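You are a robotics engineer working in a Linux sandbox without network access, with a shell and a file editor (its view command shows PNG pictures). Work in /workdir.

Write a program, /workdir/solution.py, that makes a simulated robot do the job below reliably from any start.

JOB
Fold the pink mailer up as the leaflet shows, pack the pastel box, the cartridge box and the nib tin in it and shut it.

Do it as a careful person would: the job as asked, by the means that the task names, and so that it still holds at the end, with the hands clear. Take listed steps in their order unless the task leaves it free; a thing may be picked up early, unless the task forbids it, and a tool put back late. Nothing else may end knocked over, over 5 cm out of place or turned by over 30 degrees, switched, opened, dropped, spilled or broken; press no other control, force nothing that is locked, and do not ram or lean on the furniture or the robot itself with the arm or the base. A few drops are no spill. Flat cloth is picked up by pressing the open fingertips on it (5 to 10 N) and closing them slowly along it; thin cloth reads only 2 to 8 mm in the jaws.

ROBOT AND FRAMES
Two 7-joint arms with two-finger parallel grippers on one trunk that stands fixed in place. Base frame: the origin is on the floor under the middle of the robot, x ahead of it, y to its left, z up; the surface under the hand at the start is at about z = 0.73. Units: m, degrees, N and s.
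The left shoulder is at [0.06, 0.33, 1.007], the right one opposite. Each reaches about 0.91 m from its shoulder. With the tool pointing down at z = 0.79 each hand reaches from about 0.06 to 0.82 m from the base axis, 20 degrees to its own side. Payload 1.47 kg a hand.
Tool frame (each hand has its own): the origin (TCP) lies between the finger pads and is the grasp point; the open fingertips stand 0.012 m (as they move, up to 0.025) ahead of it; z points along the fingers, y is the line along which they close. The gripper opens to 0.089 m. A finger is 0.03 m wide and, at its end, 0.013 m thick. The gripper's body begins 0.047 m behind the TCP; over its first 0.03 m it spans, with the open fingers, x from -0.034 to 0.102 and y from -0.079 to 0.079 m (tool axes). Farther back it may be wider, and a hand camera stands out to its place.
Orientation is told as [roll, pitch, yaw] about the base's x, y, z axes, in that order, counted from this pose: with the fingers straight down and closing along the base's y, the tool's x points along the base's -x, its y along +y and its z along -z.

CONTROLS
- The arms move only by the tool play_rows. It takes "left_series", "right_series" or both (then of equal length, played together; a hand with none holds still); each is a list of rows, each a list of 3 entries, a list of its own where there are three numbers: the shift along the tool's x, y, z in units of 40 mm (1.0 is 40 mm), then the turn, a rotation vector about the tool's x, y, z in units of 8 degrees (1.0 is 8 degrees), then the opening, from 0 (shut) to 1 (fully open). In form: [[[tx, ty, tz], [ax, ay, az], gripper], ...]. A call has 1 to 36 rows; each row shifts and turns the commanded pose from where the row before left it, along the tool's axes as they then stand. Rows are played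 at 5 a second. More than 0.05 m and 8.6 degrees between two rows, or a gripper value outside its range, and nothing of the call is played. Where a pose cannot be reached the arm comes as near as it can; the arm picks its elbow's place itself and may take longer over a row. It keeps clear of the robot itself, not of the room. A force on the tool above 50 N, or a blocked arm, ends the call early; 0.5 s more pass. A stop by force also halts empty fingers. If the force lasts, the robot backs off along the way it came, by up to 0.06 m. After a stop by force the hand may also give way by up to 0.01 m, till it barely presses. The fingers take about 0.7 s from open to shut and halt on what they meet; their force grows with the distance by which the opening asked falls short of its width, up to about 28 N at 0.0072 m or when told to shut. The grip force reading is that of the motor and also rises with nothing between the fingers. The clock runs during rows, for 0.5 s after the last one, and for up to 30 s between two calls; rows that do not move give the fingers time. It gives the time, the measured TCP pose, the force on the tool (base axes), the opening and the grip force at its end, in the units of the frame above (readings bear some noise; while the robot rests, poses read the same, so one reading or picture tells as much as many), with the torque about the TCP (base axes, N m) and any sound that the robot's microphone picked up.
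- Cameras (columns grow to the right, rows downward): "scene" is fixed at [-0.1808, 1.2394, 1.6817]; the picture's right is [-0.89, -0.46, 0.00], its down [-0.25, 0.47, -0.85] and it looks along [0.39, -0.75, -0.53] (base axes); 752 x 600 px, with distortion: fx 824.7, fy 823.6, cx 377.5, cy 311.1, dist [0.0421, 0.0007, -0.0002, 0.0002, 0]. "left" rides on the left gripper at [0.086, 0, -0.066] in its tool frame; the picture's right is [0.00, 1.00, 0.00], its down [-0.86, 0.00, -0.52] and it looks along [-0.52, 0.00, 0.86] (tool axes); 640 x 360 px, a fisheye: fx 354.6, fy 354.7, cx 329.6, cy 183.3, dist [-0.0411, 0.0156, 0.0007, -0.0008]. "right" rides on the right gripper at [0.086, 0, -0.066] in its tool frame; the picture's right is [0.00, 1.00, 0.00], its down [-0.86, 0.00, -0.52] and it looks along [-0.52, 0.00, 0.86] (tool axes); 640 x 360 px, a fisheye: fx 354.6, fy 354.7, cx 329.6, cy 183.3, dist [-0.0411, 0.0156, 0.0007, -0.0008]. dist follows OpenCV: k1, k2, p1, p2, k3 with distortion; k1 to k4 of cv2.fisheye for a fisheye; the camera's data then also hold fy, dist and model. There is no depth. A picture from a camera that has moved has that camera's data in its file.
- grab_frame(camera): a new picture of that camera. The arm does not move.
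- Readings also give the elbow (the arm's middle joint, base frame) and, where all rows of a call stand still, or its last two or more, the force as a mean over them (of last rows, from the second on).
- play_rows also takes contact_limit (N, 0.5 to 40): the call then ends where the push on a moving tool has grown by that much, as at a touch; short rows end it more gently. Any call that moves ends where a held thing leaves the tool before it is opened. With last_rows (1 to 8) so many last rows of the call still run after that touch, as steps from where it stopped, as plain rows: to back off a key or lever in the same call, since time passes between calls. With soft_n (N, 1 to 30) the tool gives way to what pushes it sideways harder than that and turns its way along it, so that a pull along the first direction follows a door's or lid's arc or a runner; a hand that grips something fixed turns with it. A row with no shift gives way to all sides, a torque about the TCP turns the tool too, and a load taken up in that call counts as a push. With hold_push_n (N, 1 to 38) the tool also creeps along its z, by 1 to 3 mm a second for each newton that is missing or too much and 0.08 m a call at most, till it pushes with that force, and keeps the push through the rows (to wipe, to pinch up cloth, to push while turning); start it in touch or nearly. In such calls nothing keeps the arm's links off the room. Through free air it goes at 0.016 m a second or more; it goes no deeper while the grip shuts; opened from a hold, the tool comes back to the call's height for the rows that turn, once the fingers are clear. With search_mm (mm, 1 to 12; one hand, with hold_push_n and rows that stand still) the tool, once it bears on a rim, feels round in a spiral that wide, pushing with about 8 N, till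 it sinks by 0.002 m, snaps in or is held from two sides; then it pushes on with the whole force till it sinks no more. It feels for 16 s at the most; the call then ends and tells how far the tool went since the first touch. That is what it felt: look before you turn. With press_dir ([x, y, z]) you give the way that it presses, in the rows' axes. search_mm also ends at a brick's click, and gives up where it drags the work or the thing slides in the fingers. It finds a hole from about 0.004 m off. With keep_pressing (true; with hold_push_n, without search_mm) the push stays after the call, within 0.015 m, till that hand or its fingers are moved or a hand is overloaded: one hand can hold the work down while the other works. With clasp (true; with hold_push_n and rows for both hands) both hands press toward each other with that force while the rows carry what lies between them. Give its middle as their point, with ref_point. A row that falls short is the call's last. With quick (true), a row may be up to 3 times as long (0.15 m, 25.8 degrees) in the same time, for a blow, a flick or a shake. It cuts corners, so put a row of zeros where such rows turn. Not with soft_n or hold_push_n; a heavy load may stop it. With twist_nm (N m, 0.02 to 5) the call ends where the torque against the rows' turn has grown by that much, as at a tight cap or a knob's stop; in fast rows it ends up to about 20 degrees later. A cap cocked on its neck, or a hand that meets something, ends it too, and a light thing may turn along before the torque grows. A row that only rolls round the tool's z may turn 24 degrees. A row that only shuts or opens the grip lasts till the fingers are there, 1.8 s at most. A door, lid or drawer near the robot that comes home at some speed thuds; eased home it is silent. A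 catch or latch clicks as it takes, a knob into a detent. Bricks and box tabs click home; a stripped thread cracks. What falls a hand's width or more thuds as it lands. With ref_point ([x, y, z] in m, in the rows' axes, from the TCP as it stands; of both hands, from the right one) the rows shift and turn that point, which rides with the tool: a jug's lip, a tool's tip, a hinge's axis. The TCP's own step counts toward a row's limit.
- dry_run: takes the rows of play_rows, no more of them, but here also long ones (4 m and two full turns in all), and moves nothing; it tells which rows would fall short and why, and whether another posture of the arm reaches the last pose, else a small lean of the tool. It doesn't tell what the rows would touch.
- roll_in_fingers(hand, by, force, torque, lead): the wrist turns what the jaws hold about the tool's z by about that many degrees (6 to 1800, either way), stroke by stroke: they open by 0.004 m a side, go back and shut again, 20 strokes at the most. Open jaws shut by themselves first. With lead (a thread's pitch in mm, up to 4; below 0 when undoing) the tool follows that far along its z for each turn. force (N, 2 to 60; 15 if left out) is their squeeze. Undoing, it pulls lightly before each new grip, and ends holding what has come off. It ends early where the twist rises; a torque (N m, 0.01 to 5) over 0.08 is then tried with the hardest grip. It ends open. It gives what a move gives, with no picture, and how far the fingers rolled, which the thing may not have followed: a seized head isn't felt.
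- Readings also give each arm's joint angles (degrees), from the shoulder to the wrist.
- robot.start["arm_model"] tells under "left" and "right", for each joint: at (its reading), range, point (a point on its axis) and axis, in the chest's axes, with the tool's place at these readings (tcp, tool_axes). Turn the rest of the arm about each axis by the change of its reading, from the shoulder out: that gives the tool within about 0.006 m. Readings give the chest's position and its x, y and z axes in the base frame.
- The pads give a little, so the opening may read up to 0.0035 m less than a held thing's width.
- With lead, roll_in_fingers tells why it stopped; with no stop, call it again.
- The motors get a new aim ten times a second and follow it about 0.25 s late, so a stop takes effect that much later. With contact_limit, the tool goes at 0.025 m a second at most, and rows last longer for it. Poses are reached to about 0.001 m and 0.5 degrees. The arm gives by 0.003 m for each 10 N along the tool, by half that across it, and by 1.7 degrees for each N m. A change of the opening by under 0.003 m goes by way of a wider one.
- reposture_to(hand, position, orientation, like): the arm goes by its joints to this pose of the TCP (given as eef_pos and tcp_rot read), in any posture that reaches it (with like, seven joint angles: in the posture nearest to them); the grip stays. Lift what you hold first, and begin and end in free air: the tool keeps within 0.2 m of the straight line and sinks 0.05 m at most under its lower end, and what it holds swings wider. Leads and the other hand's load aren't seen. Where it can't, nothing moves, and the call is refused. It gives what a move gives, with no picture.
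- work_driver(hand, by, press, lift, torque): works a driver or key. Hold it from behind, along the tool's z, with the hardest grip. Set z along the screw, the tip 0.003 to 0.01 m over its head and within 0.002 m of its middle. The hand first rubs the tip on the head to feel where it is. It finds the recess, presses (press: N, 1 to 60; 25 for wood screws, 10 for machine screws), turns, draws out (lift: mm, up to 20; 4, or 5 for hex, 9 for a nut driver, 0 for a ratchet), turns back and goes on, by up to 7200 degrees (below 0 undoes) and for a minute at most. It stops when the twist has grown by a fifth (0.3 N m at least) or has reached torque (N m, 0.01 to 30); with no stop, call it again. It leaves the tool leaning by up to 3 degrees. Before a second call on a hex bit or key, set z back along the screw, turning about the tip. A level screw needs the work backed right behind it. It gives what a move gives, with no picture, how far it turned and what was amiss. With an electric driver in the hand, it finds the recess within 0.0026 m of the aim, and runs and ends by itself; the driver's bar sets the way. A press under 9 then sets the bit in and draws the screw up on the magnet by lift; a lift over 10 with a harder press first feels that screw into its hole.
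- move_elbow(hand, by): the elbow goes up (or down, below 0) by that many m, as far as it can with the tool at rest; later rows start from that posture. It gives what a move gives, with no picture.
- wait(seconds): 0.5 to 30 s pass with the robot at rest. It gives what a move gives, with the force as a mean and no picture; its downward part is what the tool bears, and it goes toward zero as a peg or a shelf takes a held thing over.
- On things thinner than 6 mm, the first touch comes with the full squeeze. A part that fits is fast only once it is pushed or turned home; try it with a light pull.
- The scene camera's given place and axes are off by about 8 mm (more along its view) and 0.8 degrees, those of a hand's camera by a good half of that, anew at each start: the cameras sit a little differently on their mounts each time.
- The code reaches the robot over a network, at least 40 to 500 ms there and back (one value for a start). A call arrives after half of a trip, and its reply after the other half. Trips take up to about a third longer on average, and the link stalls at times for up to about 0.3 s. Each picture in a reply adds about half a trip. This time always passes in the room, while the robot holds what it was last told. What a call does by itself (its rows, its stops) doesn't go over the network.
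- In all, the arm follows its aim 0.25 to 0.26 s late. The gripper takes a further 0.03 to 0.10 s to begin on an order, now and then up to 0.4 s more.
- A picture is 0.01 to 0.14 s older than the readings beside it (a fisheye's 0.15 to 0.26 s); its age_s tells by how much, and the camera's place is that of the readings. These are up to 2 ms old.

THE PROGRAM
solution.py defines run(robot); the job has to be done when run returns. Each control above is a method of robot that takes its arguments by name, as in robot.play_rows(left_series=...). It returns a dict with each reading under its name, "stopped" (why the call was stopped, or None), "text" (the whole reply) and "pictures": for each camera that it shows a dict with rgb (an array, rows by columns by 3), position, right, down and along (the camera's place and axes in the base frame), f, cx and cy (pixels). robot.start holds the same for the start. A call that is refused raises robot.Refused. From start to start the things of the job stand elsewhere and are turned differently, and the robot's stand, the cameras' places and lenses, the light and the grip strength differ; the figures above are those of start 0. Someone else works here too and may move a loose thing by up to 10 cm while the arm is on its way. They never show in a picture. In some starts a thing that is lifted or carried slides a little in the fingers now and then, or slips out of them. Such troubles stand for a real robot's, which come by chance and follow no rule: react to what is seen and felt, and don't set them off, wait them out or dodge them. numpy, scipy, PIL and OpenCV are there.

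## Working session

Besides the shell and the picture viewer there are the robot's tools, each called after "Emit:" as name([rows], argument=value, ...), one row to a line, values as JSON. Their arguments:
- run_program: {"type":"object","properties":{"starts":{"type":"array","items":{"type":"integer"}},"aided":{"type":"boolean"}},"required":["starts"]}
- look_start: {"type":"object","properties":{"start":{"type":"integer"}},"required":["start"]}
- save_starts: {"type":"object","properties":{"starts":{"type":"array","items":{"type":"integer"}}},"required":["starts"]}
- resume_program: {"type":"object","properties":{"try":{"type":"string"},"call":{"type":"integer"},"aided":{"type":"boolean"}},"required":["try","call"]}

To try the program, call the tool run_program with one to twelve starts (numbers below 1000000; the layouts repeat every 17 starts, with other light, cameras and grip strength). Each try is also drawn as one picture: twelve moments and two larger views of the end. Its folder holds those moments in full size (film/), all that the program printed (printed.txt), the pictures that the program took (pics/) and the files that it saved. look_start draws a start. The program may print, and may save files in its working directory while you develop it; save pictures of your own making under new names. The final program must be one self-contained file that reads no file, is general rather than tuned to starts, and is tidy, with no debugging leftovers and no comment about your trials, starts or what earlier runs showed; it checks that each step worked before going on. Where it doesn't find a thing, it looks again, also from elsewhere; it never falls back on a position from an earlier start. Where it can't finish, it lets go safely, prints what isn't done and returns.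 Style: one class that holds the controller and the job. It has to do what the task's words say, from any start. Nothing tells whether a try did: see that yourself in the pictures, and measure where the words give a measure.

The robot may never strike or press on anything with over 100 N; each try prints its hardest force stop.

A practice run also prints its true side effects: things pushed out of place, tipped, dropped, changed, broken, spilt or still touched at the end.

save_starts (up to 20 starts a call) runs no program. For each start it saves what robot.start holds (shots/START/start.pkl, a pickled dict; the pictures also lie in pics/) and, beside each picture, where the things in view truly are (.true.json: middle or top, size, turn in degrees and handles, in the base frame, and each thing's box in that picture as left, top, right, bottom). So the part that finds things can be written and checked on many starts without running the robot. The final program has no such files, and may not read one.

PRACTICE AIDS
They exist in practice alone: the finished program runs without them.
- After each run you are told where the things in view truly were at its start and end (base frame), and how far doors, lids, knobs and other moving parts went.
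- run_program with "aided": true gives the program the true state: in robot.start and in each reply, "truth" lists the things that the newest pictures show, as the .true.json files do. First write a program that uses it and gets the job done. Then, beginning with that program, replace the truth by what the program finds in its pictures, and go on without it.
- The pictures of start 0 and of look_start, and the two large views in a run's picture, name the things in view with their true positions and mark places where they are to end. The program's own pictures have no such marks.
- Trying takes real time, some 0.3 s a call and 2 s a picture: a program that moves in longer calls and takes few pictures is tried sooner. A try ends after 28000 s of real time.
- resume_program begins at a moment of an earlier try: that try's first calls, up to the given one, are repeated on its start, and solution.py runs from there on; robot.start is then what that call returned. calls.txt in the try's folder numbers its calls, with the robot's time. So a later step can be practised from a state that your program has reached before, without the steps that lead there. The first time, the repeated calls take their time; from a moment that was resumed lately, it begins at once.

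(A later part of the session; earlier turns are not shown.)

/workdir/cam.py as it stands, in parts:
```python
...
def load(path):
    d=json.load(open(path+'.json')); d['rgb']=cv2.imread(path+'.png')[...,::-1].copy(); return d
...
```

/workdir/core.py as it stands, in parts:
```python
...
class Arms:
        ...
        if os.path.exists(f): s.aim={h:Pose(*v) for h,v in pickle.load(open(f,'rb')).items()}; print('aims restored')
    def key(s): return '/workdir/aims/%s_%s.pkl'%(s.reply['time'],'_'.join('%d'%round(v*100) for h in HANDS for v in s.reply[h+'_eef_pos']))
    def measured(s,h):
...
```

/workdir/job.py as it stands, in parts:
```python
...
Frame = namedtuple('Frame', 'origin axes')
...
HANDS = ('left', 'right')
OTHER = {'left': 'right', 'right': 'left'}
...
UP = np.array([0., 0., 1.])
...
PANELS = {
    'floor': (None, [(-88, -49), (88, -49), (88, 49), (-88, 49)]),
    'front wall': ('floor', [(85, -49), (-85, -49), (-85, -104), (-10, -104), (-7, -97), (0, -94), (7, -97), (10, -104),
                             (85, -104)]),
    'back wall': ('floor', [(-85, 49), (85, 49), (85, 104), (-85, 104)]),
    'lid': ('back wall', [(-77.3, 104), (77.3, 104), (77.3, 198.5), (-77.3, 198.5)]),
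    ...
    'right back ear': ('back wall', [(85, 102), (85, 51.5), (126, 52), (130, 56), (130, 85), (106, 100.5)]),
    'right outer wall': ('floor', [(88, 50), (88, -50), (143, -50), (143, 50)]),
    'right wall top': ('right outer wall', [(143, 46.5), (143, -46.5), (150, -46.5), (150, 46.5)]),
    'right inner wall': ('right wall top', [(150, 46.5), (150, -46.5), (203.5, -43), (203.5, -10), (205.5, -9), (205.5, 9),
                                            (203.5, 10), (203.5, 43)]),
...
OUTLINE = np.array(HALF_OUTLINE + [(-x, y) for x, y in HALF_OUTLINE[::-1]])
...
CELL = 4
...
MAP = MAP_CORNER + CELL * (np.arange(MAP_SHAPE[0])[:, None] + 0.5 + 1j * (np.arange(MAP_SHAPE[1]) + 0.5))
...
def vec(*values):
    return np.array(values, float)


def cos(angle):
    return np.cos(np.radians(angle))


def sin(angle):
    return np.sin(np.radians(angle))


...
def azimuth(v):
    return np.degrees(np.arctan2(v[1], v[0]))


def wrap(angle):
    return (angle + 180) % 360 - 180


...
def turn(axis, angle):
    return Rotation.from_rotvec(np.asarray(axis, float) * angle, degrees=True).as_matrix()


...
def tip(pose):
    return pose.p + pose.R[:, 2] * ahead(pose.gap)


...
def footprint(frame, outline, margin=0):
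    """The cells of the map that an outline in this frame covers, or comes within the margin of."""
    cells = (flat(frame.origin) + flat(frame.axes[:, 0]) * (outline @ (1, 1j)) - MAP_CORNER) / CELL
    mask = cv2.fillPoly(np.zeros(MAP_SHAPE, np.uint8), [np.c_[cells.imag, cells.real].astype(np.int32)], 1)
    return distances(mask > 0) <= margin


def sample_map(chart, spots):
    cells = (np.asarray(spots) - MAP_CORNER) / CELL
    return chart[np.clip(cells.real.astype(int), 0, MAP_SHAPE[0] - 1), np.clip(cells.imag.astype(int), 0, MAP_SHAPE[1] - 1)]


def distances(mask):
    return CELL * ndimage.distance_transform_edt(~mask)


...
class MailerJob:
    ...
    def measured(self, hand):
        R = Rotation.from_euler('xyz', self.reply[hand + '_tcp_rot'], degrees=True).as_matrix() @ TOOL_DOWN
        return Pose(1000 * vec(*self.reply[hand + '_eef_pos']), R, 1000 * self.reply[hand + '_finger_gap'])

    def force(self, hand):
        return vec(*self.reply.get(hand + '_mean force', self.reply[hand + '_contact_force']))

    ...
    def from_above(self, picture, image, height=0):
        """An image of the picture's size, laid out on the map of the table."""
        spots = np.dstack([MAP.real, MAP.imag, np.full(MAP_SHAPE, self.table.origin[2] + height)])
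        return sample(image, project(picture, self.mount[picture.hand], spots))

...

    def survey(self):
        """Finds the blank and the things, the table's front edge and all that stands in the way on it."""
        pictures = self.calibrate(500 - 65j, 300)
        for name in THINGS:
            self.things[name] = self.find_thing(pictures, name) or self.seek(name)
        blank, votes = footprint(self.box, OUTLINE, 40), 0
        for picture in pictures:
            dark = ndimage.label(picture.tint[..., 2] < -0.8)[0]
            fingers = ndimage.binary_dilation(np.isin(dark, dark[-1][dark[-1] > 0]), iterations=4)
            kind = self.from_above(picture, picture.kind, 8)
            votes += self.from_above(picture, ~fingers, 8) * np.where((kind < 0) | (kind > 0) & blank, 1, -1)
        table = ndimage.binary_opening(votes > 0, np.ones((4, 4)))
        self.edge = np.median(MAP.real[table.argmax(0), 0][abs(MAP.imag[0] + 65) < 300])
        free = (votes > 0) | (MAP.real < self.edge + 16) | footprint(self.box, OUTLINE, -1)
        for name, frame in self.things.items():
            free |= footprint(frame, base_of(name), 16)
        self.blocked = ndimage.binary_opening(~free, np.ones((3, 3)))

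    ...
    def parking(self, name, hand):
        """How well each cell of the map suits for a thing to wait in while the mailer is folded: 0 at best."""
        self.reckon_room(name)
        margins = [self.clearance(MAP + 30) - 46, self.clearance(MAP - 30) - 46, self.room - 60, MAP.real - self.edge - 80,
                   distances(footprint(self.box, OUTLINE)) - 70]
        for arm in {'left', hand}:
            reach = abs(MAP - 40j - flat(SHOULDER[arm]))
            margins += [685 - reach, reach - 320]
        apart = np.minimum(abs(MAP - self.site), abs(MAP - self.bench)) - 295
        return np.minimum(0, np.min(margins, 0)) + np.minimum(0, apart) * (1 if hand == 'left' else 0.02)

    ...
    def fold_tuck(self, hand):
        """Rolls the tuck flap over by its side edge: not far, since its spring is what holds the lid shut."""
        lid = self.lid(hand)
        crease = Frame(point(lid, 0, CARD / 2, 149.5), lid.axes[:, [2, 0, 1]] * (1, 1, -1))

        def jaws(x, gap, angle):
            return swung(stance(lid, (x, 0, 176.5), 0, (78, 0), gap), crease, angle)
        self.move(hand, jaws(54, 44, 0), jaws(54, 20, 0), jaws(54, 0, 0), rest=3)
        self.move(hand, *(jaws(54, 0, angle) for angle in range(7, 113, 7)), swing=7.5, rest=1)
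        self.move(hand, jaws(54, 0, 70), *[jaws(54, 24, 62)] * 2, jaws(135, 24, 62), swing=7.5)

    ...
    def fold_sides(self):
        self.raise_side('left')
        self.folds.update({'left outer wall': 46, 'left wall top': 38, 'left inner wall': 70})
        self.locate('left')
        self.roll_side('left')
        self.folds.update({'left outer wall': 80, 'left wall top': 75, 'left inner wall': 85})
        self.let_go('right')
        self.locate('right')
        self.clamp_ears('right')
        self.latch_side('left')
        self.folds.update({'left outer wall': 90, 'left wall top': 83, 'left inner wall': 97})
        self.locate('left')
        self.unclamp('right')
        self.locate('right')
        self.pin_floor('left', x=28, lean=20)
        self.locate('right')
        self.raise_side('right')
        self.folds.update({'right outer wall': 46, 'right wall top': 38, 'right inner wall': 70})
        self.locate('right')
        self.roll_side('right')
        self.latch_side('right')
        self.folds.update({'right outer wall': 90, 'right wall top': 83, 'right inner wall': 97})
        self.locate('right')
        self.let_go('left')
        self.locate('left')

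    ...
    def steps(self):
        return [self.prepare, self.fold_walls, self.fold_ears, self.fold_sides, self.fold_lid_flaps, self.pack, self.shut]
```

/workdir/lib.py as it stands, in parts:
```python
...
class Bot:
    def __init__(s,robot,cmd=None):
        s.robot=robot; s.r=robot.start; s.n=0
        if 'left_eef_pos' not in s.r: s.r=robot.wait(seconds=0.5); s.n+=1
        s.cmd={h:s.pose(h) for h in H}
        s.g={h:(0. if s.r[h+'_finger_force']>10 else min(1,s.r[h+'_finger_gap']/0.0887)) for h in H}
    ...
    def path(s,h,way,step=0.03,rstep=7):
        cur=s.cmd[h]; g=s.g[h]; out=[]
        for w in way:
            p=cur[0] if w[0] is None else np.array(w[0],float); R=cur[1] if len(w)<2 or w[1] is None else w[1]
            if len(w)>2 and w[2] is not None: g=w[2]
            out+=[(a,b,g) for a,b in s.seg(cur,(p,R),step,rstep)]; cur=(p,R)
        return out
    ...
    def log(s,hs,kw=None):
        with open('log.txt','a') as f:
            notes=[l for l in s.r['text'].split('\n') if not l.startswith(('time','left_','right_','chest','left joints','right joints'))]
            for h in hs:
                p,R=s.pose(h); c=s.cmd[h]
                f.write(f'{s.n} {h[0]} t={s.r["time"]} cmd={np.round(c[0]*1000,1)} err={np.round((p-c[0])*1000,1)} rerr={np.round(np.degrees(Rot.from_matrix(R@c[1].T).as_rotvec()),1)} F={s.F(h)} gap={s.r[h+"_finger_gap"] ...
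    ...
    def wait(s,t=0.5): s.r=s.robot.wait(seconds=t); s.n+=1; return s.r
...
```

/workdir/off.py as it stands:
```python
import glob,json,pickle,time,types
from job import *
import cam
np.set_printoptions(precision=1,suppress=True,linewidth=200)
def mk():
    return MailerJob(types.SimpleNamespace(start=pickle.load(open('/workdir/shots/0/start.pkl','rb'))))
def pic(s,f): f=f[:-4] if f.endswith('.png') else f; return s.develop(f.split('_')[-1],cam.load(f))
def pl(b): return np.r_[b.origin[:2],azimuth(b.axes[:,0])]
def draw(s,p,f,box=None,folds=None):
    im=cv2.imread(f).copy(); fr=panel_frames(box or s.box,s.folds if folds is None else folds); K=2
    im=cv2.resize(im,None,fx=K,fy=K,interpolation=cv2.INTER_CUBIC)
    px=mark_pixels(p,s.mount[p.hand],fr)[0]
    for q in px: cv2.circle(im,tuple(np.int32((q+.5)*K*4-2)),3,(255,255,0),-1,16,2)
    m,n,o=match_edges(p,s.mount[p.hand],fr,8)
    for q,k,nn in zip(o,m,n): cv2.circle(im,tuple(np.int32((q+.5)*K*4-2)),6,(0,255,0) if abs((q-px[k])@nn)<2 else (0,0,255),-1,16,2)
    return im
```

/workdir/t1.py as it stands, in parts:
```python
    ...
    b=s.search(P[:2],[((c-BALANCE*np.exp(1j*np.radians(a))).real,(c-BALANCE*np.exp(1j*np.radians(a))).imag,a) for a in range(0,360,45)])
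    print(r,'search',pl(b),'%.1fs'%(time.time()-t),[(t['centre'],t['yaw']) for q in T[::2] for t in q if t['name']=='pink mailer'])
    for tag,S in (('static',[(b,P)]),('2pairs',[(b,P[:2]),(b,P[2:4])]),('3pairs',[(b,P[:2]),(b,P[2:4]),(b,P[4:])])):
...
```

View /workdir/v/b.png

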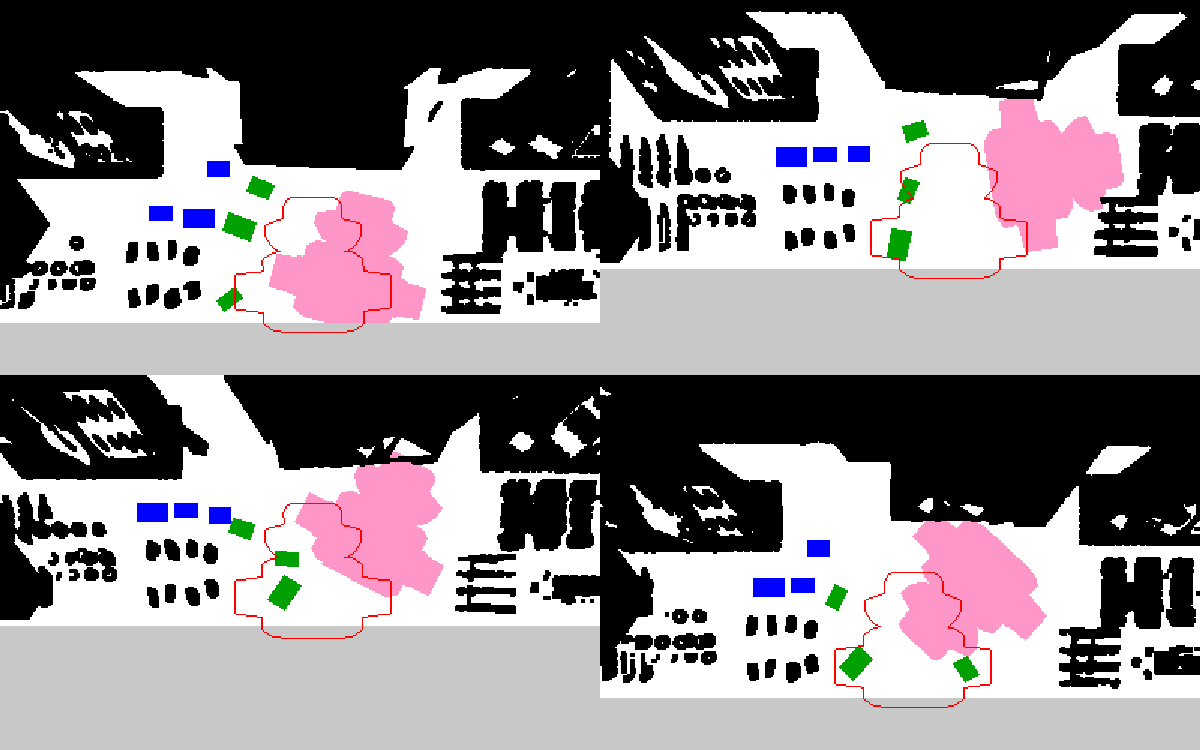

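```bash
cd /workdir; python3 - <<'E'
s=open('job.py').read()
a=s.index("        blank, votes = footprint"); b=s.index("        for name, frame in self.things.items():\n            free |=")
s=s[:a]+'''        table = ndimage.binary_opening(self.bare_table(pictures, 0), np.ones((4, 4)))
        self.edge = np.median(MAP.real[table.argmax(0), 0][abs(MAP.imag[0] + 65) < 300]) - CELL / 2
        free = self.bare_table(pictures, 8) | (MAP.real < self.edge + 24) | footprint(self.box, OUTLINE)
'''+s[b:]
s=s.replace('''    def survey(self):''','''    def bare_table(self, pictures, height):
        """The cells of the map where most pictures show wood or the blank at this height."""
        blank, votes = footprint(self.box, OUTLINE, 40), 0
        for picture in pictures:
            dark = ndimage.label(picture.tint[..., 2] < -0.8)[0]
            fingers = ndimage.binary_dilation(np.isin(dark, dark[-1][dark[-1] > 0]), iterations=4)
            kind = self.from_above(picture, picture.kind, height)
            votes += self.from_above(picture, ~fingers, height) * np.where((kind < 0) | (kind > 0) & blank, 1, -1)
        return votes > 0

    def survey(self):''')
s=s.replace("distances(footprint(self.box, OUTLINE)) - 70]","distances(footprint(self.box, OUTLINE)) - 70, sample_map(distances(self.blocked), MAP - 100j) - 30]")
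open('job.py','w').write(s)
E
cat > dev.py <<'E'
import os,sys,pickle,time,traceback
from job import *
np.set_printoptions(precision=1,suppress=True,linewidth=200)
PIV={'front wall':(0,-49),'back wall':(0,49),'right outer wall':(88,0),'left outer wall':(-88,0)}
FLATPIV={'lid':((0,104),['back wall']),'tuck':((0,198.5),['back wall','lid']),'right inner wall':((150,0),['right outer wall']),'left inner wall':((-150,0),['left outer wall'])}
def pl(b): return np.r_[b.origin[:2],azimuth(b.axes[:,0])]
def ab(k): return ''.join(w[0] for w in k.split()) if 'wing' not in k else k[0]+'wi'
def tidy(T): return {t['name'].replace('pink mailer ','').replace('lid wing','wing').replace('tuck flap','tuck'):t for t in T}
def true_box(t):
    m=t.get('pink mailer')
    if not m: return None
    A=[(0,0)];Bp=[m['centre'][:2]]
    for k,v in PIV.items():
        if k in t: A.append(v); Bp.append(t[k]['pivot'][:2])
    for k,(v,pre) in FLATPIV.items():
        if k in t and all(p in t and abs(t[p]['now'])<4 for p in pre): A.append(v); Bp.append(t[k]['pivot'][:2])
    A=np.array(A,float); Bp=1000*np.array(Bp); a=A-A.mean(0); b=Bp-Bp.mean(0)
    y0=np.radians(m['yaw']); W=2*60**2
    yaw=np.degrees(np.arctan2((a[:,0]*b[:,1]-a[:,1]*b[:,0]).sum()+W*np.sin(y0),(a*b).sum()+W*np.cos(y0)))
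    return Frame(vec(*(Bp.mean(0)-turn(UP,yaw)[:2,:2]@A.mean(0)),730),turn(UP,yaw))
def caller():
    f=sys._getframe(2); n=[]
    while f and len(n)<3:
        if f.f_code.co_name not in ('send','move','run','attempt','<module>','<listcomp>','<genexpr>','go','locate','snap','picture') and 'job' in f.f_code.co_filename: n.append('%s:%d'%(f.f_code.co_name,f.f_lineno))
        f=f.f_back
    return '<'.join(n[:2])
class Spy:
    def __init__(s,robot): s.r=robot; s.n=0; s.start=robot.start; s.Refused=robot.Refused; s.last=None
    def __getattr__(s,k):
        def call(**kw):
            s.n+=1; s.last=getattr(s.r,k)(**kw); return s.last
        return call
class Dev(MailerJob):
    OVERRIDE=True
    def __init__(s,robot):
        if 'left_eef_pos' not in robot.start: robot.start=robot.wait(seconds=0.5)
        super().__init__(Spy(robot)); s.stage=0; s.truth={}; s.looks=[]; s.wall=time.time()
        best=None
        for f in os.listdir('/workdir/aims'):
            if not f.startswith('k'): continue
            v=np.array(f[1:-4].split('_'),float)
            d=np.abs(v[1:]-s.key()[1:]).max()+abs(v[0]-s.key()[0])*0.3
            if d<3 and (best is None or d<best[0]): best=(d,f)
        if best and s.reply['time']>0:
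            s.__dict__.update(pickle.load(open('/workdir/aims/'+best[1],'rb'))); s.robot.n=s.calls; print('restored %.1f'%best[0],s.stage)
    def key(s): return np.r_[s.reply['time'],[1000*v for h in HANDS for v in s.reply[h+'_eef_pos']]]
    def say(s,*a): print(*a,file=open('log.txt','a'))
    def mark(s,tag):
        s.reply=s.robot.wait(seconds=0.5); s.calls=s.robot.n
        pickle.dump({k:v for k,v in s.__dict__.items() if k not in('robot','reply','looks','wall','debug','room')},open('/workdir/aims/k'+'_'.join('%.1f'%v for v in s.key())+'.pkl','wb'))
        s.say('MARK',tag,'call',s.robot.n,'t',s.reply['time'],'wall %.0f'%(time.time()-s.wall))
    def log(s,h,trouble=None):
        notes=' '.join(l for l in s.reply['text'].split('\n') if l and not l.startswith(('time','left_','right_','chest','left joints','right joints','stops so far')))
        c=caller()
        if trouble or 'sound' in notes or 'click' in notes or 'heard' in notes: s.say('! ',s.robot.n,h,c,notes[:200])
        m=s.measured(h); a=s.aim[h]; F=s.box or s.table
        s.say(f'  {s.robot.n} {h[0]} t={s.reply["time"]:.0f} {c} tip={(tip(m)-F.origin)@F.axes} err={(m.p-a.p)@F.axes} F={s.force(h)@F.axes} gap={m.gap:.1f} q={[round(v) for v in s.reply[h+"_joint angles"]]} el={1000*s.reply[h+"_elbow"][2]:.0f} oF={s.force(OTHER[h])@F.axes}')
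    def send(s,h,path,**kw):
        t=super().send(h,path,**kw); s.log(h,t); return t
    def home(s,h,p): super().home(h,p); s.log(h)
    def picture(s,h):
        p=super().picture(h); s.truth=tidy(s.robot.last.get('truth',[]))
        s.looks.append(dict(n=s.robot.n,hand=h,box=s.box,folds=dict(s.folds),mount=s.mount,wood=dict(s.wood),truth=s.truth,by=caller(),things=dict(s.things)))
        pickle.dump(s.looks,open('looks.pkl','wb')); return p
    def fit(s,sittings,*a,**kw):
        q=super().fit(sittings,*a,**kw); t=true_box(s.truth)
        e=np.r_[(s.box.origin-t.origin)@t.axes[:,:2],wrap(pl(s.box)[2]-pl(t)[2])] if t else None
        ang=' '.join('%s=%s/%s'%(ab(k),'%.0f'%s.folds[k] if k in s.folds else '','%.0f'%s.truth[k]['now'] if k in s.truth else '') for k in PANELS if k in s.folds or abs(s.truth.get(k,{}).get('now',0))>2)
        s.say('SEE',s.robot.n,sittings[-1][1][-1].hand[0],caller(),pl(s.box),'err',e,'q=%.2f/%.1f'%q,ang)
        return q
    def locate(s,h,*a,**kw):
        try: super().locate(h,*a,**kw)
        except RuntimeError:
            if not(s.OVERRIDE and s.truth): raise
            s.say('!  LOST')
        t=true_box(s.truth)
        if s.OVERRIDE and t:
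            if np.linalg.norm(s.box.origin-t.origin)>2.5 or abs(wrap(pl(s.box)[2]-pl(t)[2]))>1.5: s.say('!  OVERRIDE'); s.box=t
            for k,v in s.truth.items():
                if k in s.folds and abs(s.folds[k]-v['now'])>8: s.folds[k]=v['now']
    def find_thing(s,pictures,name):
        f=super().find_thing(pictures,name); t=s.truth.get(name)
        s.say('THING',s.robot.n,name,caller(),f and pl(f),'%.2f'%s.debug,t and (t['centre'],t['yaw'],t['tilt'])); return f
    def push_blank(s,*a):
        super().push_blank(*a); s.say('PUSH',a,pl(s.box))
    def go(s,until=99):
        S=s.steps()
        try:
            while s.stage<min(until,len(S)):
                S[s.stage](); s.stage+=1; s.mark('after '+S[s.stage-1].__name__)
            print('DONE',s.stage)
        except Exception as e:
            s.say('! ',traceback.format_exc()); print('FAILED',S[s.stage].__name__,repr(e)[:200]); s.robot.grab_frame(camera='scene')
E
cat > solution.py <<'E'
import sys; sys.path.insert(0,'/workdir')
from dev import *
def run(robot):
    Dev(robot).go()
E
python3 t2.py | grep edge; df -h /workdir | tail -1
```

```text
110_start0 edge 232.0 (361-24j) (480-24j) 8.4s
110_start1 edge 380.0 (509-128j) (480-128j) 7.9s
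110_start5 edge 432.0 (561-32j) (512-32j) 7.4s
110_start16 edge 232.0 (361-32j) (480-32j) 7.9s
/dev/vda        252G  1.7G   80G   2% /
```

Emit:
run_program(starts=[0,1,5,7,14,16], aided=true)

```text
start 0: the program ran to its end; ended at 902 s after 370 calls; force stops 4, the hardest at 62 N; side effects: none; picture: runs/112_start0/film.png
truly, at the start (base frame, m): pink mailer middle [0.336, -0.126, 0.731], turned -103.0 degrees; pastel box middle [0.499, 0.161, 0.739], turned -111.0 degrees; pink mailer inside top [0.34, -0.126, 0.733], turned -103.0 degrees; cartridge box middle [0.599, 0.105, 0.738], turned -114.0 degrees; nib tin middle [0.302, 0.188, 0.738], turned -58.0 degrees; pink mailer tuck flap middle [0.553, -0.175, 0.731], turned to -0.0 degrees (shut 90.0, open 0.0); pink mailer lid middle [0.484, -0.159, 0.731], turned to -0.0 degrees (shut 90.0, open 0.0); pink mailer right lid wing middle [0.463, -0.254, 0.731], turned to 0.0 degrees (shut 90.0, open 0.0); pink mailer left lid wing middle [0.506, -0.065, 0.731], turned to 0.0 degrees (shut 90.0, open 0.0); pink mailer back wall middle [0.411, -0.143, 0.731], turned to -0.0 degrees (shut 90.0, open 0.0); mailer leaflet middle [0.752, -0.064, 0.863], turned -92.0 degrees; pink mailer right back ear middle [0.386, -0.246, 0.731], turned to 0.0 degrees (shut 90.0, open 0.0); pink mailer left back ear middle [0.433, -0.039, 0.731], turned to 0.0 degrees (shut 90.0, open 0.0); teal art marker cap middle [0.42, 0.289, 0.74], turned 82.0 degrees; yellow art marker cap middle [0.328, 0.286, 0.74], turned 102.0 degrees; pink mailer right outer wall middle [0.31, -0.239, 0.731], turned to -0.0 degrees (shut 90.0, open 0.0)
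truly, at the end (base frame, m): pink mailer middle [0.426, -0.047, 0.731], turned -60.0 degrees; pastel box middle [0.293, 0.072, 0.739], turned -52.0 degrees; pink mailer inside top [0.429, -0.045, 0.733], turned -60.0 degrees; cartridge box middle [0.416, -0.05, 0.741], turned -149.0 degrees; nib tin middle [0.419, -0.06, 0.758], turned 31.0 degrees; pink mailer right lid wing middle [0.491, -0.121, 0.814], turned to -0.2 degrees (shut 90.0, open 0.0); pink mailer tuck flap middle [0.401, -0.061, 0.864], turned to -25.2 degrees (shut 90.0, open 0.0); pink mailer right inner wall middle [0.5, -0.177, 0.774], turned to 53.5 degrees (shut 90.0, open 0.0); pink mailer right front ear middle [0.432, -0.149, 0.764], turned to 72.1 degrees (shut 90.0, open 0.0); pink mailer left lid wing middle [0.397, 0.048, 0.816], turned to -7.5 degrees (shut 90.0, open 0.0); pink mailer lid middle [0.443, -0.037, 0.814], turned to 62.7 degrees (shut 90.0, open 0.0); pink mailer right back ear middle [0.5, -0.11, 0.761], turned to 73.2 degrees (shut 90.0, open 0.0); pink mailer right outer wall middle [0.483, -0.147, 0.737], turned to 12.4 degrees (shut 90.0, open 0.0); pink mailer left inner wall middle [0.361, 0.067, 0.787], turned to 57.2 degrees (shut 90.0, open 0.0); pink mailer front wall middle [0.371, -0.078, 0.755], turned to 58.4 degrees (shut 90.0, open 0.0); pink mailer left front ear middle [0.343, 0.008, 0.765], turned to 81.3 degrees (shut 90.0, open 0.0)
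truly, parts that move: pink mailer tuck flap turns from 90 (shut) to 0 (open) degrees: -0 at the start, -46.6 to -0 on the way, -25.2 at the end; pink mailer lid turns from 90 (shut) to 0 (open) degrees: -0 at the start, -0.1 to 103.3 on the way, 62.7 at the end; pink mailer right lid wing turns from 90 (shut) to 0 (open) degrees: 0 at the start, -12.5 to 12.1 on the way, -0.2 at the end; pink mailer left lid wing turns from 90 (shut) to 0 (open) degrees: 0 at the start, -19.3 to 17 on the way, -7.5 at the end; pink mailer back wall turns from 90 (shut) to 0 (open) degrees: -0 at the start, -0.2 to 84.7 on the way, 80.5 at the end; pink mailer right back ear turns from 90 (shut) to 0 (open) degrees: 0 at the start, -37 to 149.9 on the way, 73.2 at the end; pink mailer left back ear turns from 90 (shut) to 0 (open) degrees: 0 at the start, -12.5 to 149.8 on the way, 84.6 at the end; pink mailer right outer wall turns from 90 (shut) to 0 (open) degrees: -0 at the start, -0.2 to 90.5 on the way, 12.4 at the end
DONE 7

start 1: the program ran to its end; ended at 1010 s after 400 calls; force stops 0; side effects: pm inks was dropped, not set down; picture: runs/112_start1/film.png
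truly, at the start (base frame, m): pink mailer middle [0.638, -0.341, 0.731], turned -170.0 degrees; pastel box middle [0.448, 0.005, 0.739], turned 169.0 degrees; pink mailer inside top [0.639, -0.345, 0.733], turned -170.0 degrees; cartridge box middle [0.75, -0.038, 0.738], turned -73.0 degrees; nib tin middle [0.592, -0.019, 0.738], turned -21.0 degrees; yellow art marker cap middle [0.478, 0.136, 0.74], turned 102.0 degrees; blue art marker cap middle [0.457, 0.186, 0.74], turned 102.0 degrees; teal art marker cap middle [0.57, 0.139, 0.74], turned 82.0 degrees; red art marker cap middle [0.467, 0.247, 0.74], turned 87.0 degrees; orange art marker cap middle [0.586, 0.191, 0.74], turned 89.0 degrees; purple art marker cap middle [0.58, 0.242, 0.74], turned 98.0 degrees; pink art marker cap middle [0.456, 0.292, 0.74], turned 103.0 degrees; pink mailer right inner wall middle [0.464, -0.372, 0.731], turned to -0.0 degrees (shut 90.0, open 0.0); pink mailer right wall top middle [0.493, -0.367, 0.731], turned to -0.0 degrees (shut 90.0, open 0.0); pink mailer right outer wall middle [0.524, -0.361, 0.731], turned to -0.0 degrees (shut 90.0, open 0.0); green art marker cap middle [0.579, 0.296, 0.74], turned 80.0 degrees
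truly, at the end (base frame, m): pink mailer middle [0.552, -0.149, 0.731], turned -129.0 degrees; pink mailer inside top [0.556, -0.152, 0.733], turned -129.0 degrees; cartridge box middle [0.45, -0.075, 0.751], turned -37.0 degrees; nib tin middle [0.531, -0.136, 0.804], turned -40.0 degrees; pink mailer left lid wing middle [0.621, -0.082, 0.793], turned to -18.5 degrees (shut 90.0, open 0.0); pink mailer right lid wing middle [0.501, -0.232, 0.789], turned to -6.2 degrees (shut 90.0, open 0.0); pink mailer left inner wall middle [0.638, -0.043, 0.775], turned to 29.9 degrees (shut 90.0, open 0.0); pink mailer right inner wall middle [0.461, -0.264, 0.773], turned to 66.1 degrees (shut 90.0, open 0.0); pink mailer right front ear middle [0.446, -0.18, 0.761], turned to 75.7 degrees (shut 90.0, open 0.0); pink mailer left front ear middle [0.559, -0.039, 0.761], turned to 76.4 degrees (shut 90.0, open 0.0); pink mailer tuck flap middle [0.509, -0.114, 0.801], turned to -31.3 degrees (shut 90.0, open 0.0); pink mailer left wall top middle [0.642, -0.038, 0.746], turned to 63.4 degrees (shut 90.0, open 0.0); pink mailer right wall top middle [0.462, -0.263, 0.745], turned to 14.7 degrees (shut 90.0, open 0.0); pink mailer right back ear middle [0.52, -0.248, 0.76], turned to 53.7 degrees (shut 90.0, open 0.0); pink mailer right outer wall middle [0.48, -0.239, 0.738], turned to 12.6 degrees (shut 90.0, open 0.0); pink mailer left outer wall middle [0.625, -0.059, 0.737], turned to 12.1 degrees (shut 90.0, open 0.0)
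truly, parts that move: pink mailer right inner wall turns from 90 (shut) to 0 (open) degrees: -0 at the start, -0 to 123.3 on the way, 66.1 at the end; pink mailer right wall top turns from 90 (shut) to 0 (open) degrees: -0 at the start, -0 to 51.6 on the way, 14.7 at the end; pink mailer right outer wall turns from 90 (shut) to 0 (open) degrees: -0 at the start, -0.2 to 90.4 on the way, 12.6 at the end; pink mailer right back ear turns from 90 (shut) to 0 (open) degrees: 0 at the start, -37.9 to 152 on the way, 53.7 at the end; pink mailer right front ear turns from 90 (shut) to 0 (open) degrees: -0 at the start, -21.5 to 172 on the way, 75.7 at the end; pink mailer front wall turns from 90 (shut) to 0 (open) degrees: 0 at the start, 0 to 144.7 on the way, 25.1 at the end; pink mailer left front ear turns from 90 (shut) to 0 (open) degrees: -0 at the start, -21.5 to 172 on the way, 76.4 at the end; pink mailer left wall top turns from 90 (shut) to 0 (open) degrees: -0 at the start, -0.4 to 118.3 on the way, 63.4 at the end
DONE 7

start 5: the program ran to its end; ended at 276 s after 106 calls; force stops 0; side effects: am yellow/cap was pushed out of place; am teal/cap was pushed out of place; picture: runs/112_start5/film.png
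truly, at the start (base frame, m): pink mailer middle [0.637, -0.206, 0.733], turned -112.0 degrees; pastel box middle [0.519, 0.044, 0.739], turned 146.0 degrees; pink mailer inside top [0.641, -0.208, 0.734], turned -112.0 degrees; cartridge box middle [0.692, 0.157, 0.738], turned 72.0 degrees; nib tin middle [0.61, 0.038, 0.738], turned 89.0 degrees; yellow art marker cap middle [0.528, 0.236, 0.74], turned 102.0 degrees; blue art marker cap middle [0.507, 0.286, 0.74], turned 102.0 degrees; pink mailer right front ear middle [0.527, -0.276, 0.732], turned to 1.0 degrees (shut 90.0, open 0.0); red art marker cap middle [0.517, 0.347, 0.74], turned 87.0 degrees; teal art marker cap middle [0.62, 0.239, 0.74], turned 82.0 degrees; pink mailer front wall middle [0.566, -0.178, 0.733], turned to 0.1 degrees (shut 90.0, open 0.0); pink art marker cap middle [0.506, 0.392, 0.74], turned 103.0 degrees; orange art marker cap middle [0.636, 0.291, 0.74], turned 89.0 degrees; pink mailer right outer wall middle [0.593, -0.314, 0.732], turned to 0.9 degrees (shut 90.0, open 0.0); pink mailer right wall top middle [0.581, -0.342, 0.732], turned to 0.1 degrees (shut 90.0, open 0.0); pink mailer right inner wall middle [0.57, -0.37, 0.732], turned to 0.1 degrees (shut 90.0, open 0.0)
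truly, at the end (base frame, m): pink mailer middle [0.454, 0.065, 0.733], turned -112.0 degrees; pastel box middle [0.736, 0.406, 0.739], turned 90.0 degrees; pink mailer inside top [0.458, 0.063, 0.734], turned -112.0 degrees; cartridge box middle [0.637, 0.239, 0.738], turned -86.0 degrees; nib tin middle [0.741, 0.337, 0.738], turned -90.0 degrees; album spacer middle [0.476, -0.488, 0.747], turned -90.0 degrees; album spacer middle [0.52, -0.488, 0.747], turned -90.0 degrees; pink mailer left back ear middle [0.563, 0.136, 0.734], turned to 0.8 degrees (shut 90.0, open 0.0); pink mailer left outer wall middle [0.497, 0.172, 0.734], turned to -0.3 degrees (shut 90.0, open 0.0); pink mailer left wall top middle [0.508, 0.201, 0.734], turned to 0.0 degrees (shut 90.0, open 0.0); pink mailer back wall middle [0.525, 0.036, 0.733], turned to -0.4 degrees (shut 90.0, open 0.0); pink mailer left inner wall middle [0.519, 0.229, 0.734], turned to -0.1 degrees (shut 90.0, open 0.0); pink mailer left front ear middle [0.423, 0.191, 0.733], turned to -0.9 degrees (shut 90.0, open 0.0); album spacer middle [0.564, -0.488, 0.747], turned -90.0 degrees; spacer rest middle [0.542, -0.488, 0.738], turned 0.0 degrees; pink mailer left lid wing middle [0.631, 0.099, 0.734], turned to -1.1 degrees (shut 90.0, open 0.0)
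truly, parts that move: pink mailer right front ear turns from 90 (shut) to 0 (open) degrees: 1 at the start, 0.9 to 1.2 on the way, 1 at the end; pink mailer front wall turns from 90 (shut) to 0 (open) degrees: 0.1 at the start, -0.1 to 0.2 on the way, -0 at the end; pink mailer right outer wall turns from 90 (shut) to 0 (open) degrees: 0.9 at the start, 0.7 to 1 on the way, 0.7 at the end; pink mailer right wall top turns from 90 (shut) to 0 (open) degrees: 0.1 at the start, 0 to 0.5 on the way, 0.1 at the end; pink mailer right inner wall turns from 90 (shut) to 0 (open) degrees: 0.1 at the start, 0 to 0.1 on the way, 0.1 at the end; pink mailer left front ear turns from 90 (shut) to 0 (open) degrees: -0.1 at the start, -1.6 to -0.1 on the way, -0.9 at the end; pink mailer right back ear turns from 90 (shut) to 0 (open) degrees: 1.1 at the start, 1 to 1.2 on the way, 1.2 at the end; pink mailer back wall turns from 90 (shut) to 0 (open) degrees: -0.1 at the start, -0.4 to 0.3 on the way, -0.4 at the end
FAILED prepare RuntimeError('no push brings the blank to the front of the table')

start 7: the program ran to its end; ended at 963 s after 388 calls; force stops 2, the hardest at 57 N; side effects: none; picture: runs/112_start7/film.png
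truly, at the start (base frame, m): pink mailer middle [0.437, -0.103, 0.731], turned 153.0 degrees; pastel box middle [0.569, 0.239, 0.739], turned -79.0 degrees; pink mailer inside top [0.435, -0.107, 0.733], turned 153.0 degrees; cartridge box middle [0.627, 0.059, 0.738], turned 164.0 degrees; nib tin middle [0.417, 0.169, 0.738], turned -126.0 degrees; teal art marker cap middle [0.47, 0.289, 0.74], turned 82.0 degrees; orange art marker cap middle [0.486, 0.341, 0.74], turned 89.0 degrees; yellow art marker cap middle [0.378, 0.286, 0.74], turned 102.0 degrees; purple art marker cap middle [0.48, 0.392, 0.74], turned 98.0 degrees; blue art marker cap middle [0.357, 0.336, 0.74], turned 102.0 degrees; pink mailer back wall middle [0.403, -0.172, 0.731], turned to -0.0 degrees (shut 90.0, open 0.0); pink mailer left back ear middle [0.498, -0.218, 0.731], turned to 0.0 degrees (shut 90.0, open 0.0); pink mailer left outer wall middle [0.541, -0.155, 0.731], turned to -0.0 degrees (shut 90.0, open 0.0); pink mailer lid middle [0.369, -0.239, 0.731], turned to -0.0 degrees (shut 90.0, open 0.0); pink mailer front wall middle [0.471, -0.035, 0.731], turned to 0.0 degrees (shut 90.0, open 0.0); pink mailer left lid wing middle [0.456, -0.282, 0.731], turned to 0.0 degrees (shut 90.0, open 0.0)
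truly, at the end (base frame, m): pink mailer middle [0.641, 0.052, 0.731], turned -86.0 degrees; pastel box middle [0.378, 0.122, 0.739], turned -98.0 degrees; pink mailer inside top [0.645, 0.052, 0.733], turned -86.0 degrees; cartridge box middle [0.415, -0.057, 0.738], turned -127.0 degrees; nib tin middle [0.579, 0.043, 0.75], turned 4.0 degrees; pink mailer right lid wing middle [0.671, -0.043, 0.817], turned to 6.0 degrees (shut 90.0, open 0.0); pink mailer tuck flap middle [0.607, 0.049, 0.856], turned to 30.7 degrees (shut 90.0, open 0.0); pink mailer right inner wall middle [0.652, -0.096, 0.774], turned to 60.6 degrees (shut 90.0, open 0.0); pink mailer right front ear middle [0.582, -0.04, 0.761], turned to 85.4 degrees (shut 90.0, open 0.0); pink mailer left lid wing middle [0.656, 0.15, 0.817], turned to 5.3 degrees (shut 90.0, open 0.0); pink mailer left front ear middle [0.57, 0.127, 0.76], turned to 102.8 degrees (shut 90.0, open 0.0); pink mailer left inner wall middle [0.631, 0.186, 0.781], turned to 26.3 degrees (shut 90.0, open 0.0); pink mailer right wall top middle [0.652, -0.093, 0.746], turned to 16.0 degrees (shut 90.0, open 0.0); pink mailer lid middle [0.665, 0.054, 0.818], turned to 56.2 degrees (shut 90.0, open 0.0); pink mailer right back ear middle [0.681, -0.034, 0.761], turned to 79.4 degrees (shut 90.0, open 0.0); pink mailer right outer wall middle [0.65, -0.063, 0.738], turned to 13.2 degrees (shut 90.0, open 0.0)
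truly, parts that move: pink mailer back wall turns from 90 (shut) to 0 (open) degrees: -0 at the start, -0 to 91.1 on the way, 91 at the end; pink mailer left back ear turns from 90 (shut) to 0 (open) degrees: 0 at the start, -12.3 to 153.9 on the way, 81.9 at the end; pink mailer left outer wall turns from 90 (shut) to 0 (open) degrees: -0 at the start, -12.3 to 91 on the way, 18.2 at the end; pink mailer lid turns from 90 (shut) to 0 (open) degrees: -0 at the start, -0 to 93.4 on the way, 56.2 at the end; pink mailer front wall turns from 90 (shut) to 0 (open) degrees: 0 at the start, -0.1 to 146.5 on the way, 21.6 at the end; pink mailer left lid wing turns from 90 (shut) to 0 (open) degrees: 0 at the start, -2.4 to 16.9 on the way, 5.3 at the end; pink mailer right front ear turns from 90 (shut) to 0 (open) degrees: -0 at the start, -26.2 to 171.6 on the way, 85.4 at the end; pink mailer right back ear turns from 90 (shut) to 0 (open) degrees: 0 at the start, -35.3 to 152 on the way, 79.4 at the end
DONE 7

start 14: the program ran to its end; ended at 817 s after 344 calls; force stops 0; side effects: none; picture: runs/112_start14/film.png
truly, at the start (base frame, m): pink mailer middle [0.468, -0.264, 0.731], turned -63.0 degrees; pastel box middle [0.477, 0.057, 0.739], turned -98.0 degrees; pink mailer inside top [0.471, -0.262, 0.733], turned -63.0 degrees; cartridge box middle [0.57, -0.007, 0.738], turned 43.0 degrees; nib tin middle [0.672, -0.023, 0.738], turned -162.0 degrees; pink mailer right outer wall middle [0.52, -0.367, 0.731], turned to -0.0 degrees (shut 90.0, open 0.0); pink mailer front wall middle [0.4, -0.298, 0.731], turned to 0.0 degrees (shut 90.0, open 0.0); pink mailer back wall middle [0.536, -0.229, 0.731], turned to -0.0 degrees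 (shut 90.0, open 0.0); pink mailer right front ear middle [0.449, -0.392, 0.731], turned to -0.0 degrees (shut 90.0, open 0.0); pink mailer right back ear middle [0.583, -0.324, 0.731], turned to 0.0 degrees (shut 90.0, open 0.0); pink mailer right wall top middle [0.534, -0.395, 0.731], turned to -0.0 degrees (shut 90.0, open 0.0); pink mailer right inner wall middle [0.548, -0.421, 0.731], turned to -0.0 degrees (shut 90.0, open 0.0); yellow art marker cap middle [0.428, 0.186, 0.74], turned 102.0 degrees; pink mailer lid middle [0.603, -0.195, 0.731], turned to -0.0 degrees (shut 90.0, open 0.0); pink mailer left outer wall middle [0.415, -0.16, 0.731], turned to -0.0 degrees (shut 90.0, open 0.0); pink mailer right lid wing middle [0.647, -0.281, 0.731], turned to 0.0 degrees (shut 90.0, open 0.0)
truly, at the end (base frame, m): pink mailer middle [0.471, 0.012, 0.731], turned -90.0 degrees; pastel box middle [0.474, 0.057, 0.742], turned 176.0 degrees; pink mailer inside top [0.475, 0.012, 0.733], turned -90.0 degrees; cartridge box middle [0.462, -0.037, 0.741], turned 0.0 degrees; nib tin middle [0.464, 0.012, 0.741], turned 175.0 degrees; pink mailer tuck flap middle [0.48, 0.012, 0.889], turned to -33.6 degrees (shut 90.0, open 0.0); pink mailer right lid wing middle [0.503, -0.085, 0.824], turned to 6.8 degrees (shut 90.0, open 0.0); pink mailer left lid wing middle [0.503, 0.109, 0.824], turned to 8.2 degrees (shut 90.0, open 0.0); pink mailer right inner wall middle [0.471, -0.136, 0.775], turned to 64.4 degrees (shut 90.0, open 0.0); pink mailer left inner wall middle [0.471, 0.148, 0.778], turned to 20.5 degrees (shut 90.0, open 0.0); pink mailer left front ear middle [0.435, 0.096, 0.762], turned to 91.3 degrees (shut 90.0, open 0.0); pink mailer right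 front ear middle [0.435, -0.072, 0.762], turned to 91.2 degrees (shut 90.0, open 0.0); pink mailer lid middle [0.505, 0.012, 0.825], turned to 44.6 degrees (shut 90.0, open 0.0); pink mailer right wall top middle [0.471, -0.133, 0.747], turned to 11.3 degrees (shut 90.0, open 0.0); pink mailer right back ear middle [0.506, -0.081, 0.761], turned to 67.2 degrees (shut 90.0, open 0.0); pink mailer left wall top middle [0.471, 0.154, 0.749], turned to 69.6 degrees (shut 90.0, open 0.0)
truly, parts that move: pink mailer right outer wall turns from 90 (shut) to 0 (open) degrees: -0 at the start, -0 to 90.5 on the way, 14.7 at the end; pink mailer front wall turns from 90 (shut) to 0 (open) degrees: 0 at the start, -0.1 to 144 on the way, 74.6 at the end; pink mailer back wall turns from 90 (shut) to 0 (open) degrees: -0 at the start, -0.1 to 87.5 on the way, 78.1 at the end; pink mailer right front ear turns from 90 (shut) to 0 (open) degrees: -0 at the start, -20 to 172 on the way, 91.2 at the end; pink mailer right back ear turns from 90 (shut) to 0 (open) degrees: 0 at the start, -37.7 to 152.8 on the way, 67.2 at the end; pink mailer right wall top turns from 90 (shut) to 0 (open) degrees: -0 at the start, -2.5 to 51.1 on the way, 11.3 at the end; pink mailer right inner wall turns from 90 (shut) to 0 (open) degrees: -0 at the start, -0 to 123.4 on the way, 64.4 at the end; pink mailer lid turns from 90 (shut) to 0 (open) degrees: -0 at the start, -0 to 85.2 on the way, 44.6 at the end
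DONE 7

start 16: the program ran to its end; ended at 1078 s after 349 calls; force stops 23, the hardest at 53 N; side effects: none; picture: runs/112_start16/film.png
truly, at the start (base frame, m): pink mailer middle [0.555, -0.184, 0.733], turned 45.0 degrees; pastel box middle [0.329, 0.118, 0.739], turned 135.0 degrees; pink mailer inside top [0.552, -0.181, 0.734], turned 45.0 degrees; cartridge box middle [0.324, -0.17, 0.738], turned 38.0 degrees; nib tin middle [0.509, 0.168, 0.738], turned 154.0 degrees; pink mailer left wall top middle [0.452, -0.288, 0.733], turned to -0.1 degrees (shut 90.0, open 0.0); pink mailer left inner wall middle [0.43, -0.31, 0.733], turned to 0.2 degrees (shut 90.0, open 0.0); pink mailer left outer wall middle [0.473, -0.266, 0.733], turned to -0.1 degrees (shut 90.0, open 0.0); pink mailer left front ear middle [0.534, -0.312, 0.735], turned to -0.1 degrees (shut 90.0, open 0.0); teal art marker cap middle [0.42, 0.239, 0.74], turned 82.0 degrees; pink mailer left back ear middle [0.427, -0.207, 0.732], turned to 0.4 degrees (shut 90.0, open 0.0); yellow art marker cap middle [0.328, 0.236, 0.74], turned 102.0 degrees; orange art marker cap middle [0.436, 0.291, 0.74], turned 89.0 degrees; pink mailer front wall middle [0.609, -0.237, 0.735], turned to -0.1 degrees (shut 90.0, open 0.0); pink mailer left lid wing middle [0.379, -0.146, 0.732], turned to 0.6 degrees (shut 90.0, open 0.0); album spacer middle [0.414, -0.495, 0.747], turned -90.0 degrees
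truly, at the end (base frame, m): pink mailer middle [0.415, -0.151, 0.733], turned -33.0 degrees; pastel box middle [0.534, 0.347, 0.739], turned 90.0 degrees; pink mailer inside top [0.417, -0.147, 0.734], turned -33.0 degrees; cartridge box middle [0.63, 0.22, 0.738], turned -90.0 degrees; nib tin middle [0.538, 0.254, 0.738], turned 90.0 degrees; green art marker cap middle [0.429, 0.396, 0.74], turned 80.0 degrees; marker stand middle [0.4, 0.54, 0.761], turned -90.0 degrees; purple art marker cap middle [0.43, 0.342, 0.74], turned 98.0 degrees; pink art marker cap middle [0.306, 0.392, 0.74], turned 103.0 degrees; pink mailer left outer wall middle [0.317, -0.088, 0.733], turned to -0.1 degrees (shut 90.0, open 0.0); red art marker cap middle [0.317, 0.347, 0.74], turned 87.0 degrees; pink mailer left back ear middle [0.366, -0.03, 0.732], turned to 1.0 degrees (shut 90.0, open 0.0); pink mailer back wall middle [0.456, -0.086, 0.732], turned to 1.0 degrees (shut 90.0, open 0.0); pink mailer left wall top middle [0.291, -0.071, 0.732], turned to 0.1 degrees (shut 90.0, open 0.0); pink mailer left front ear middle [0.285, -0.156, 0.734], turned to 0.6 degrees (shut 90.0, open 0.0); pink mailer front wall middle [0.373, -0.215, 0.734], turned to -0.5 degrees (shut 90.0, open 0.0)
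truly, parts that move: pink mailer left wall top turns from 90 (shut) to 0 (open) degrees: -0.1 at the start, -0.4 to 0.9 on the way, 0.1 at the end; pink mailer left inner wall turns from 90 (shut) to 0 (open) degrees: 0.2 at the start, -0.2 to 0.6 on the way, 0.1 at the end; pink mailer left outer wall turns from 90 (shut) to 0 (open) degrees: -0.1 at the start, -0.5 to 1.3 on the way, -0.1 at the end; pink mailer left front ear turns from 90 (shut) to 0 (open) degrees: -0.1 at the start, -0.8 to 2.2 on the way, 0.6 at the end; pink mailer left back ear turns from 90 (shut) to 0 (open) degrees: 0.4 at the start, 0 to 1.2 on the way, 1 at the end; pink mailer front wall turns from 90 (shut) to 0 (open) degrees: -0.1 at the start, -2.2 to 0.3 on the way, -0.5 at the end; pink mailer left lid wing turns from 90 (shut) to 0 (open) degrees: 0.6 at the start, 0.1 to 0.9 on the way, 0.7 at the end; pink mailer back wall turns from 90 (shut) to 0 (open) degrees: 1 at the start, -0 to 1.2 on the way, 1 at the end
FAILED prepare RuntimeError('the blank did not come to the front of the table')
```

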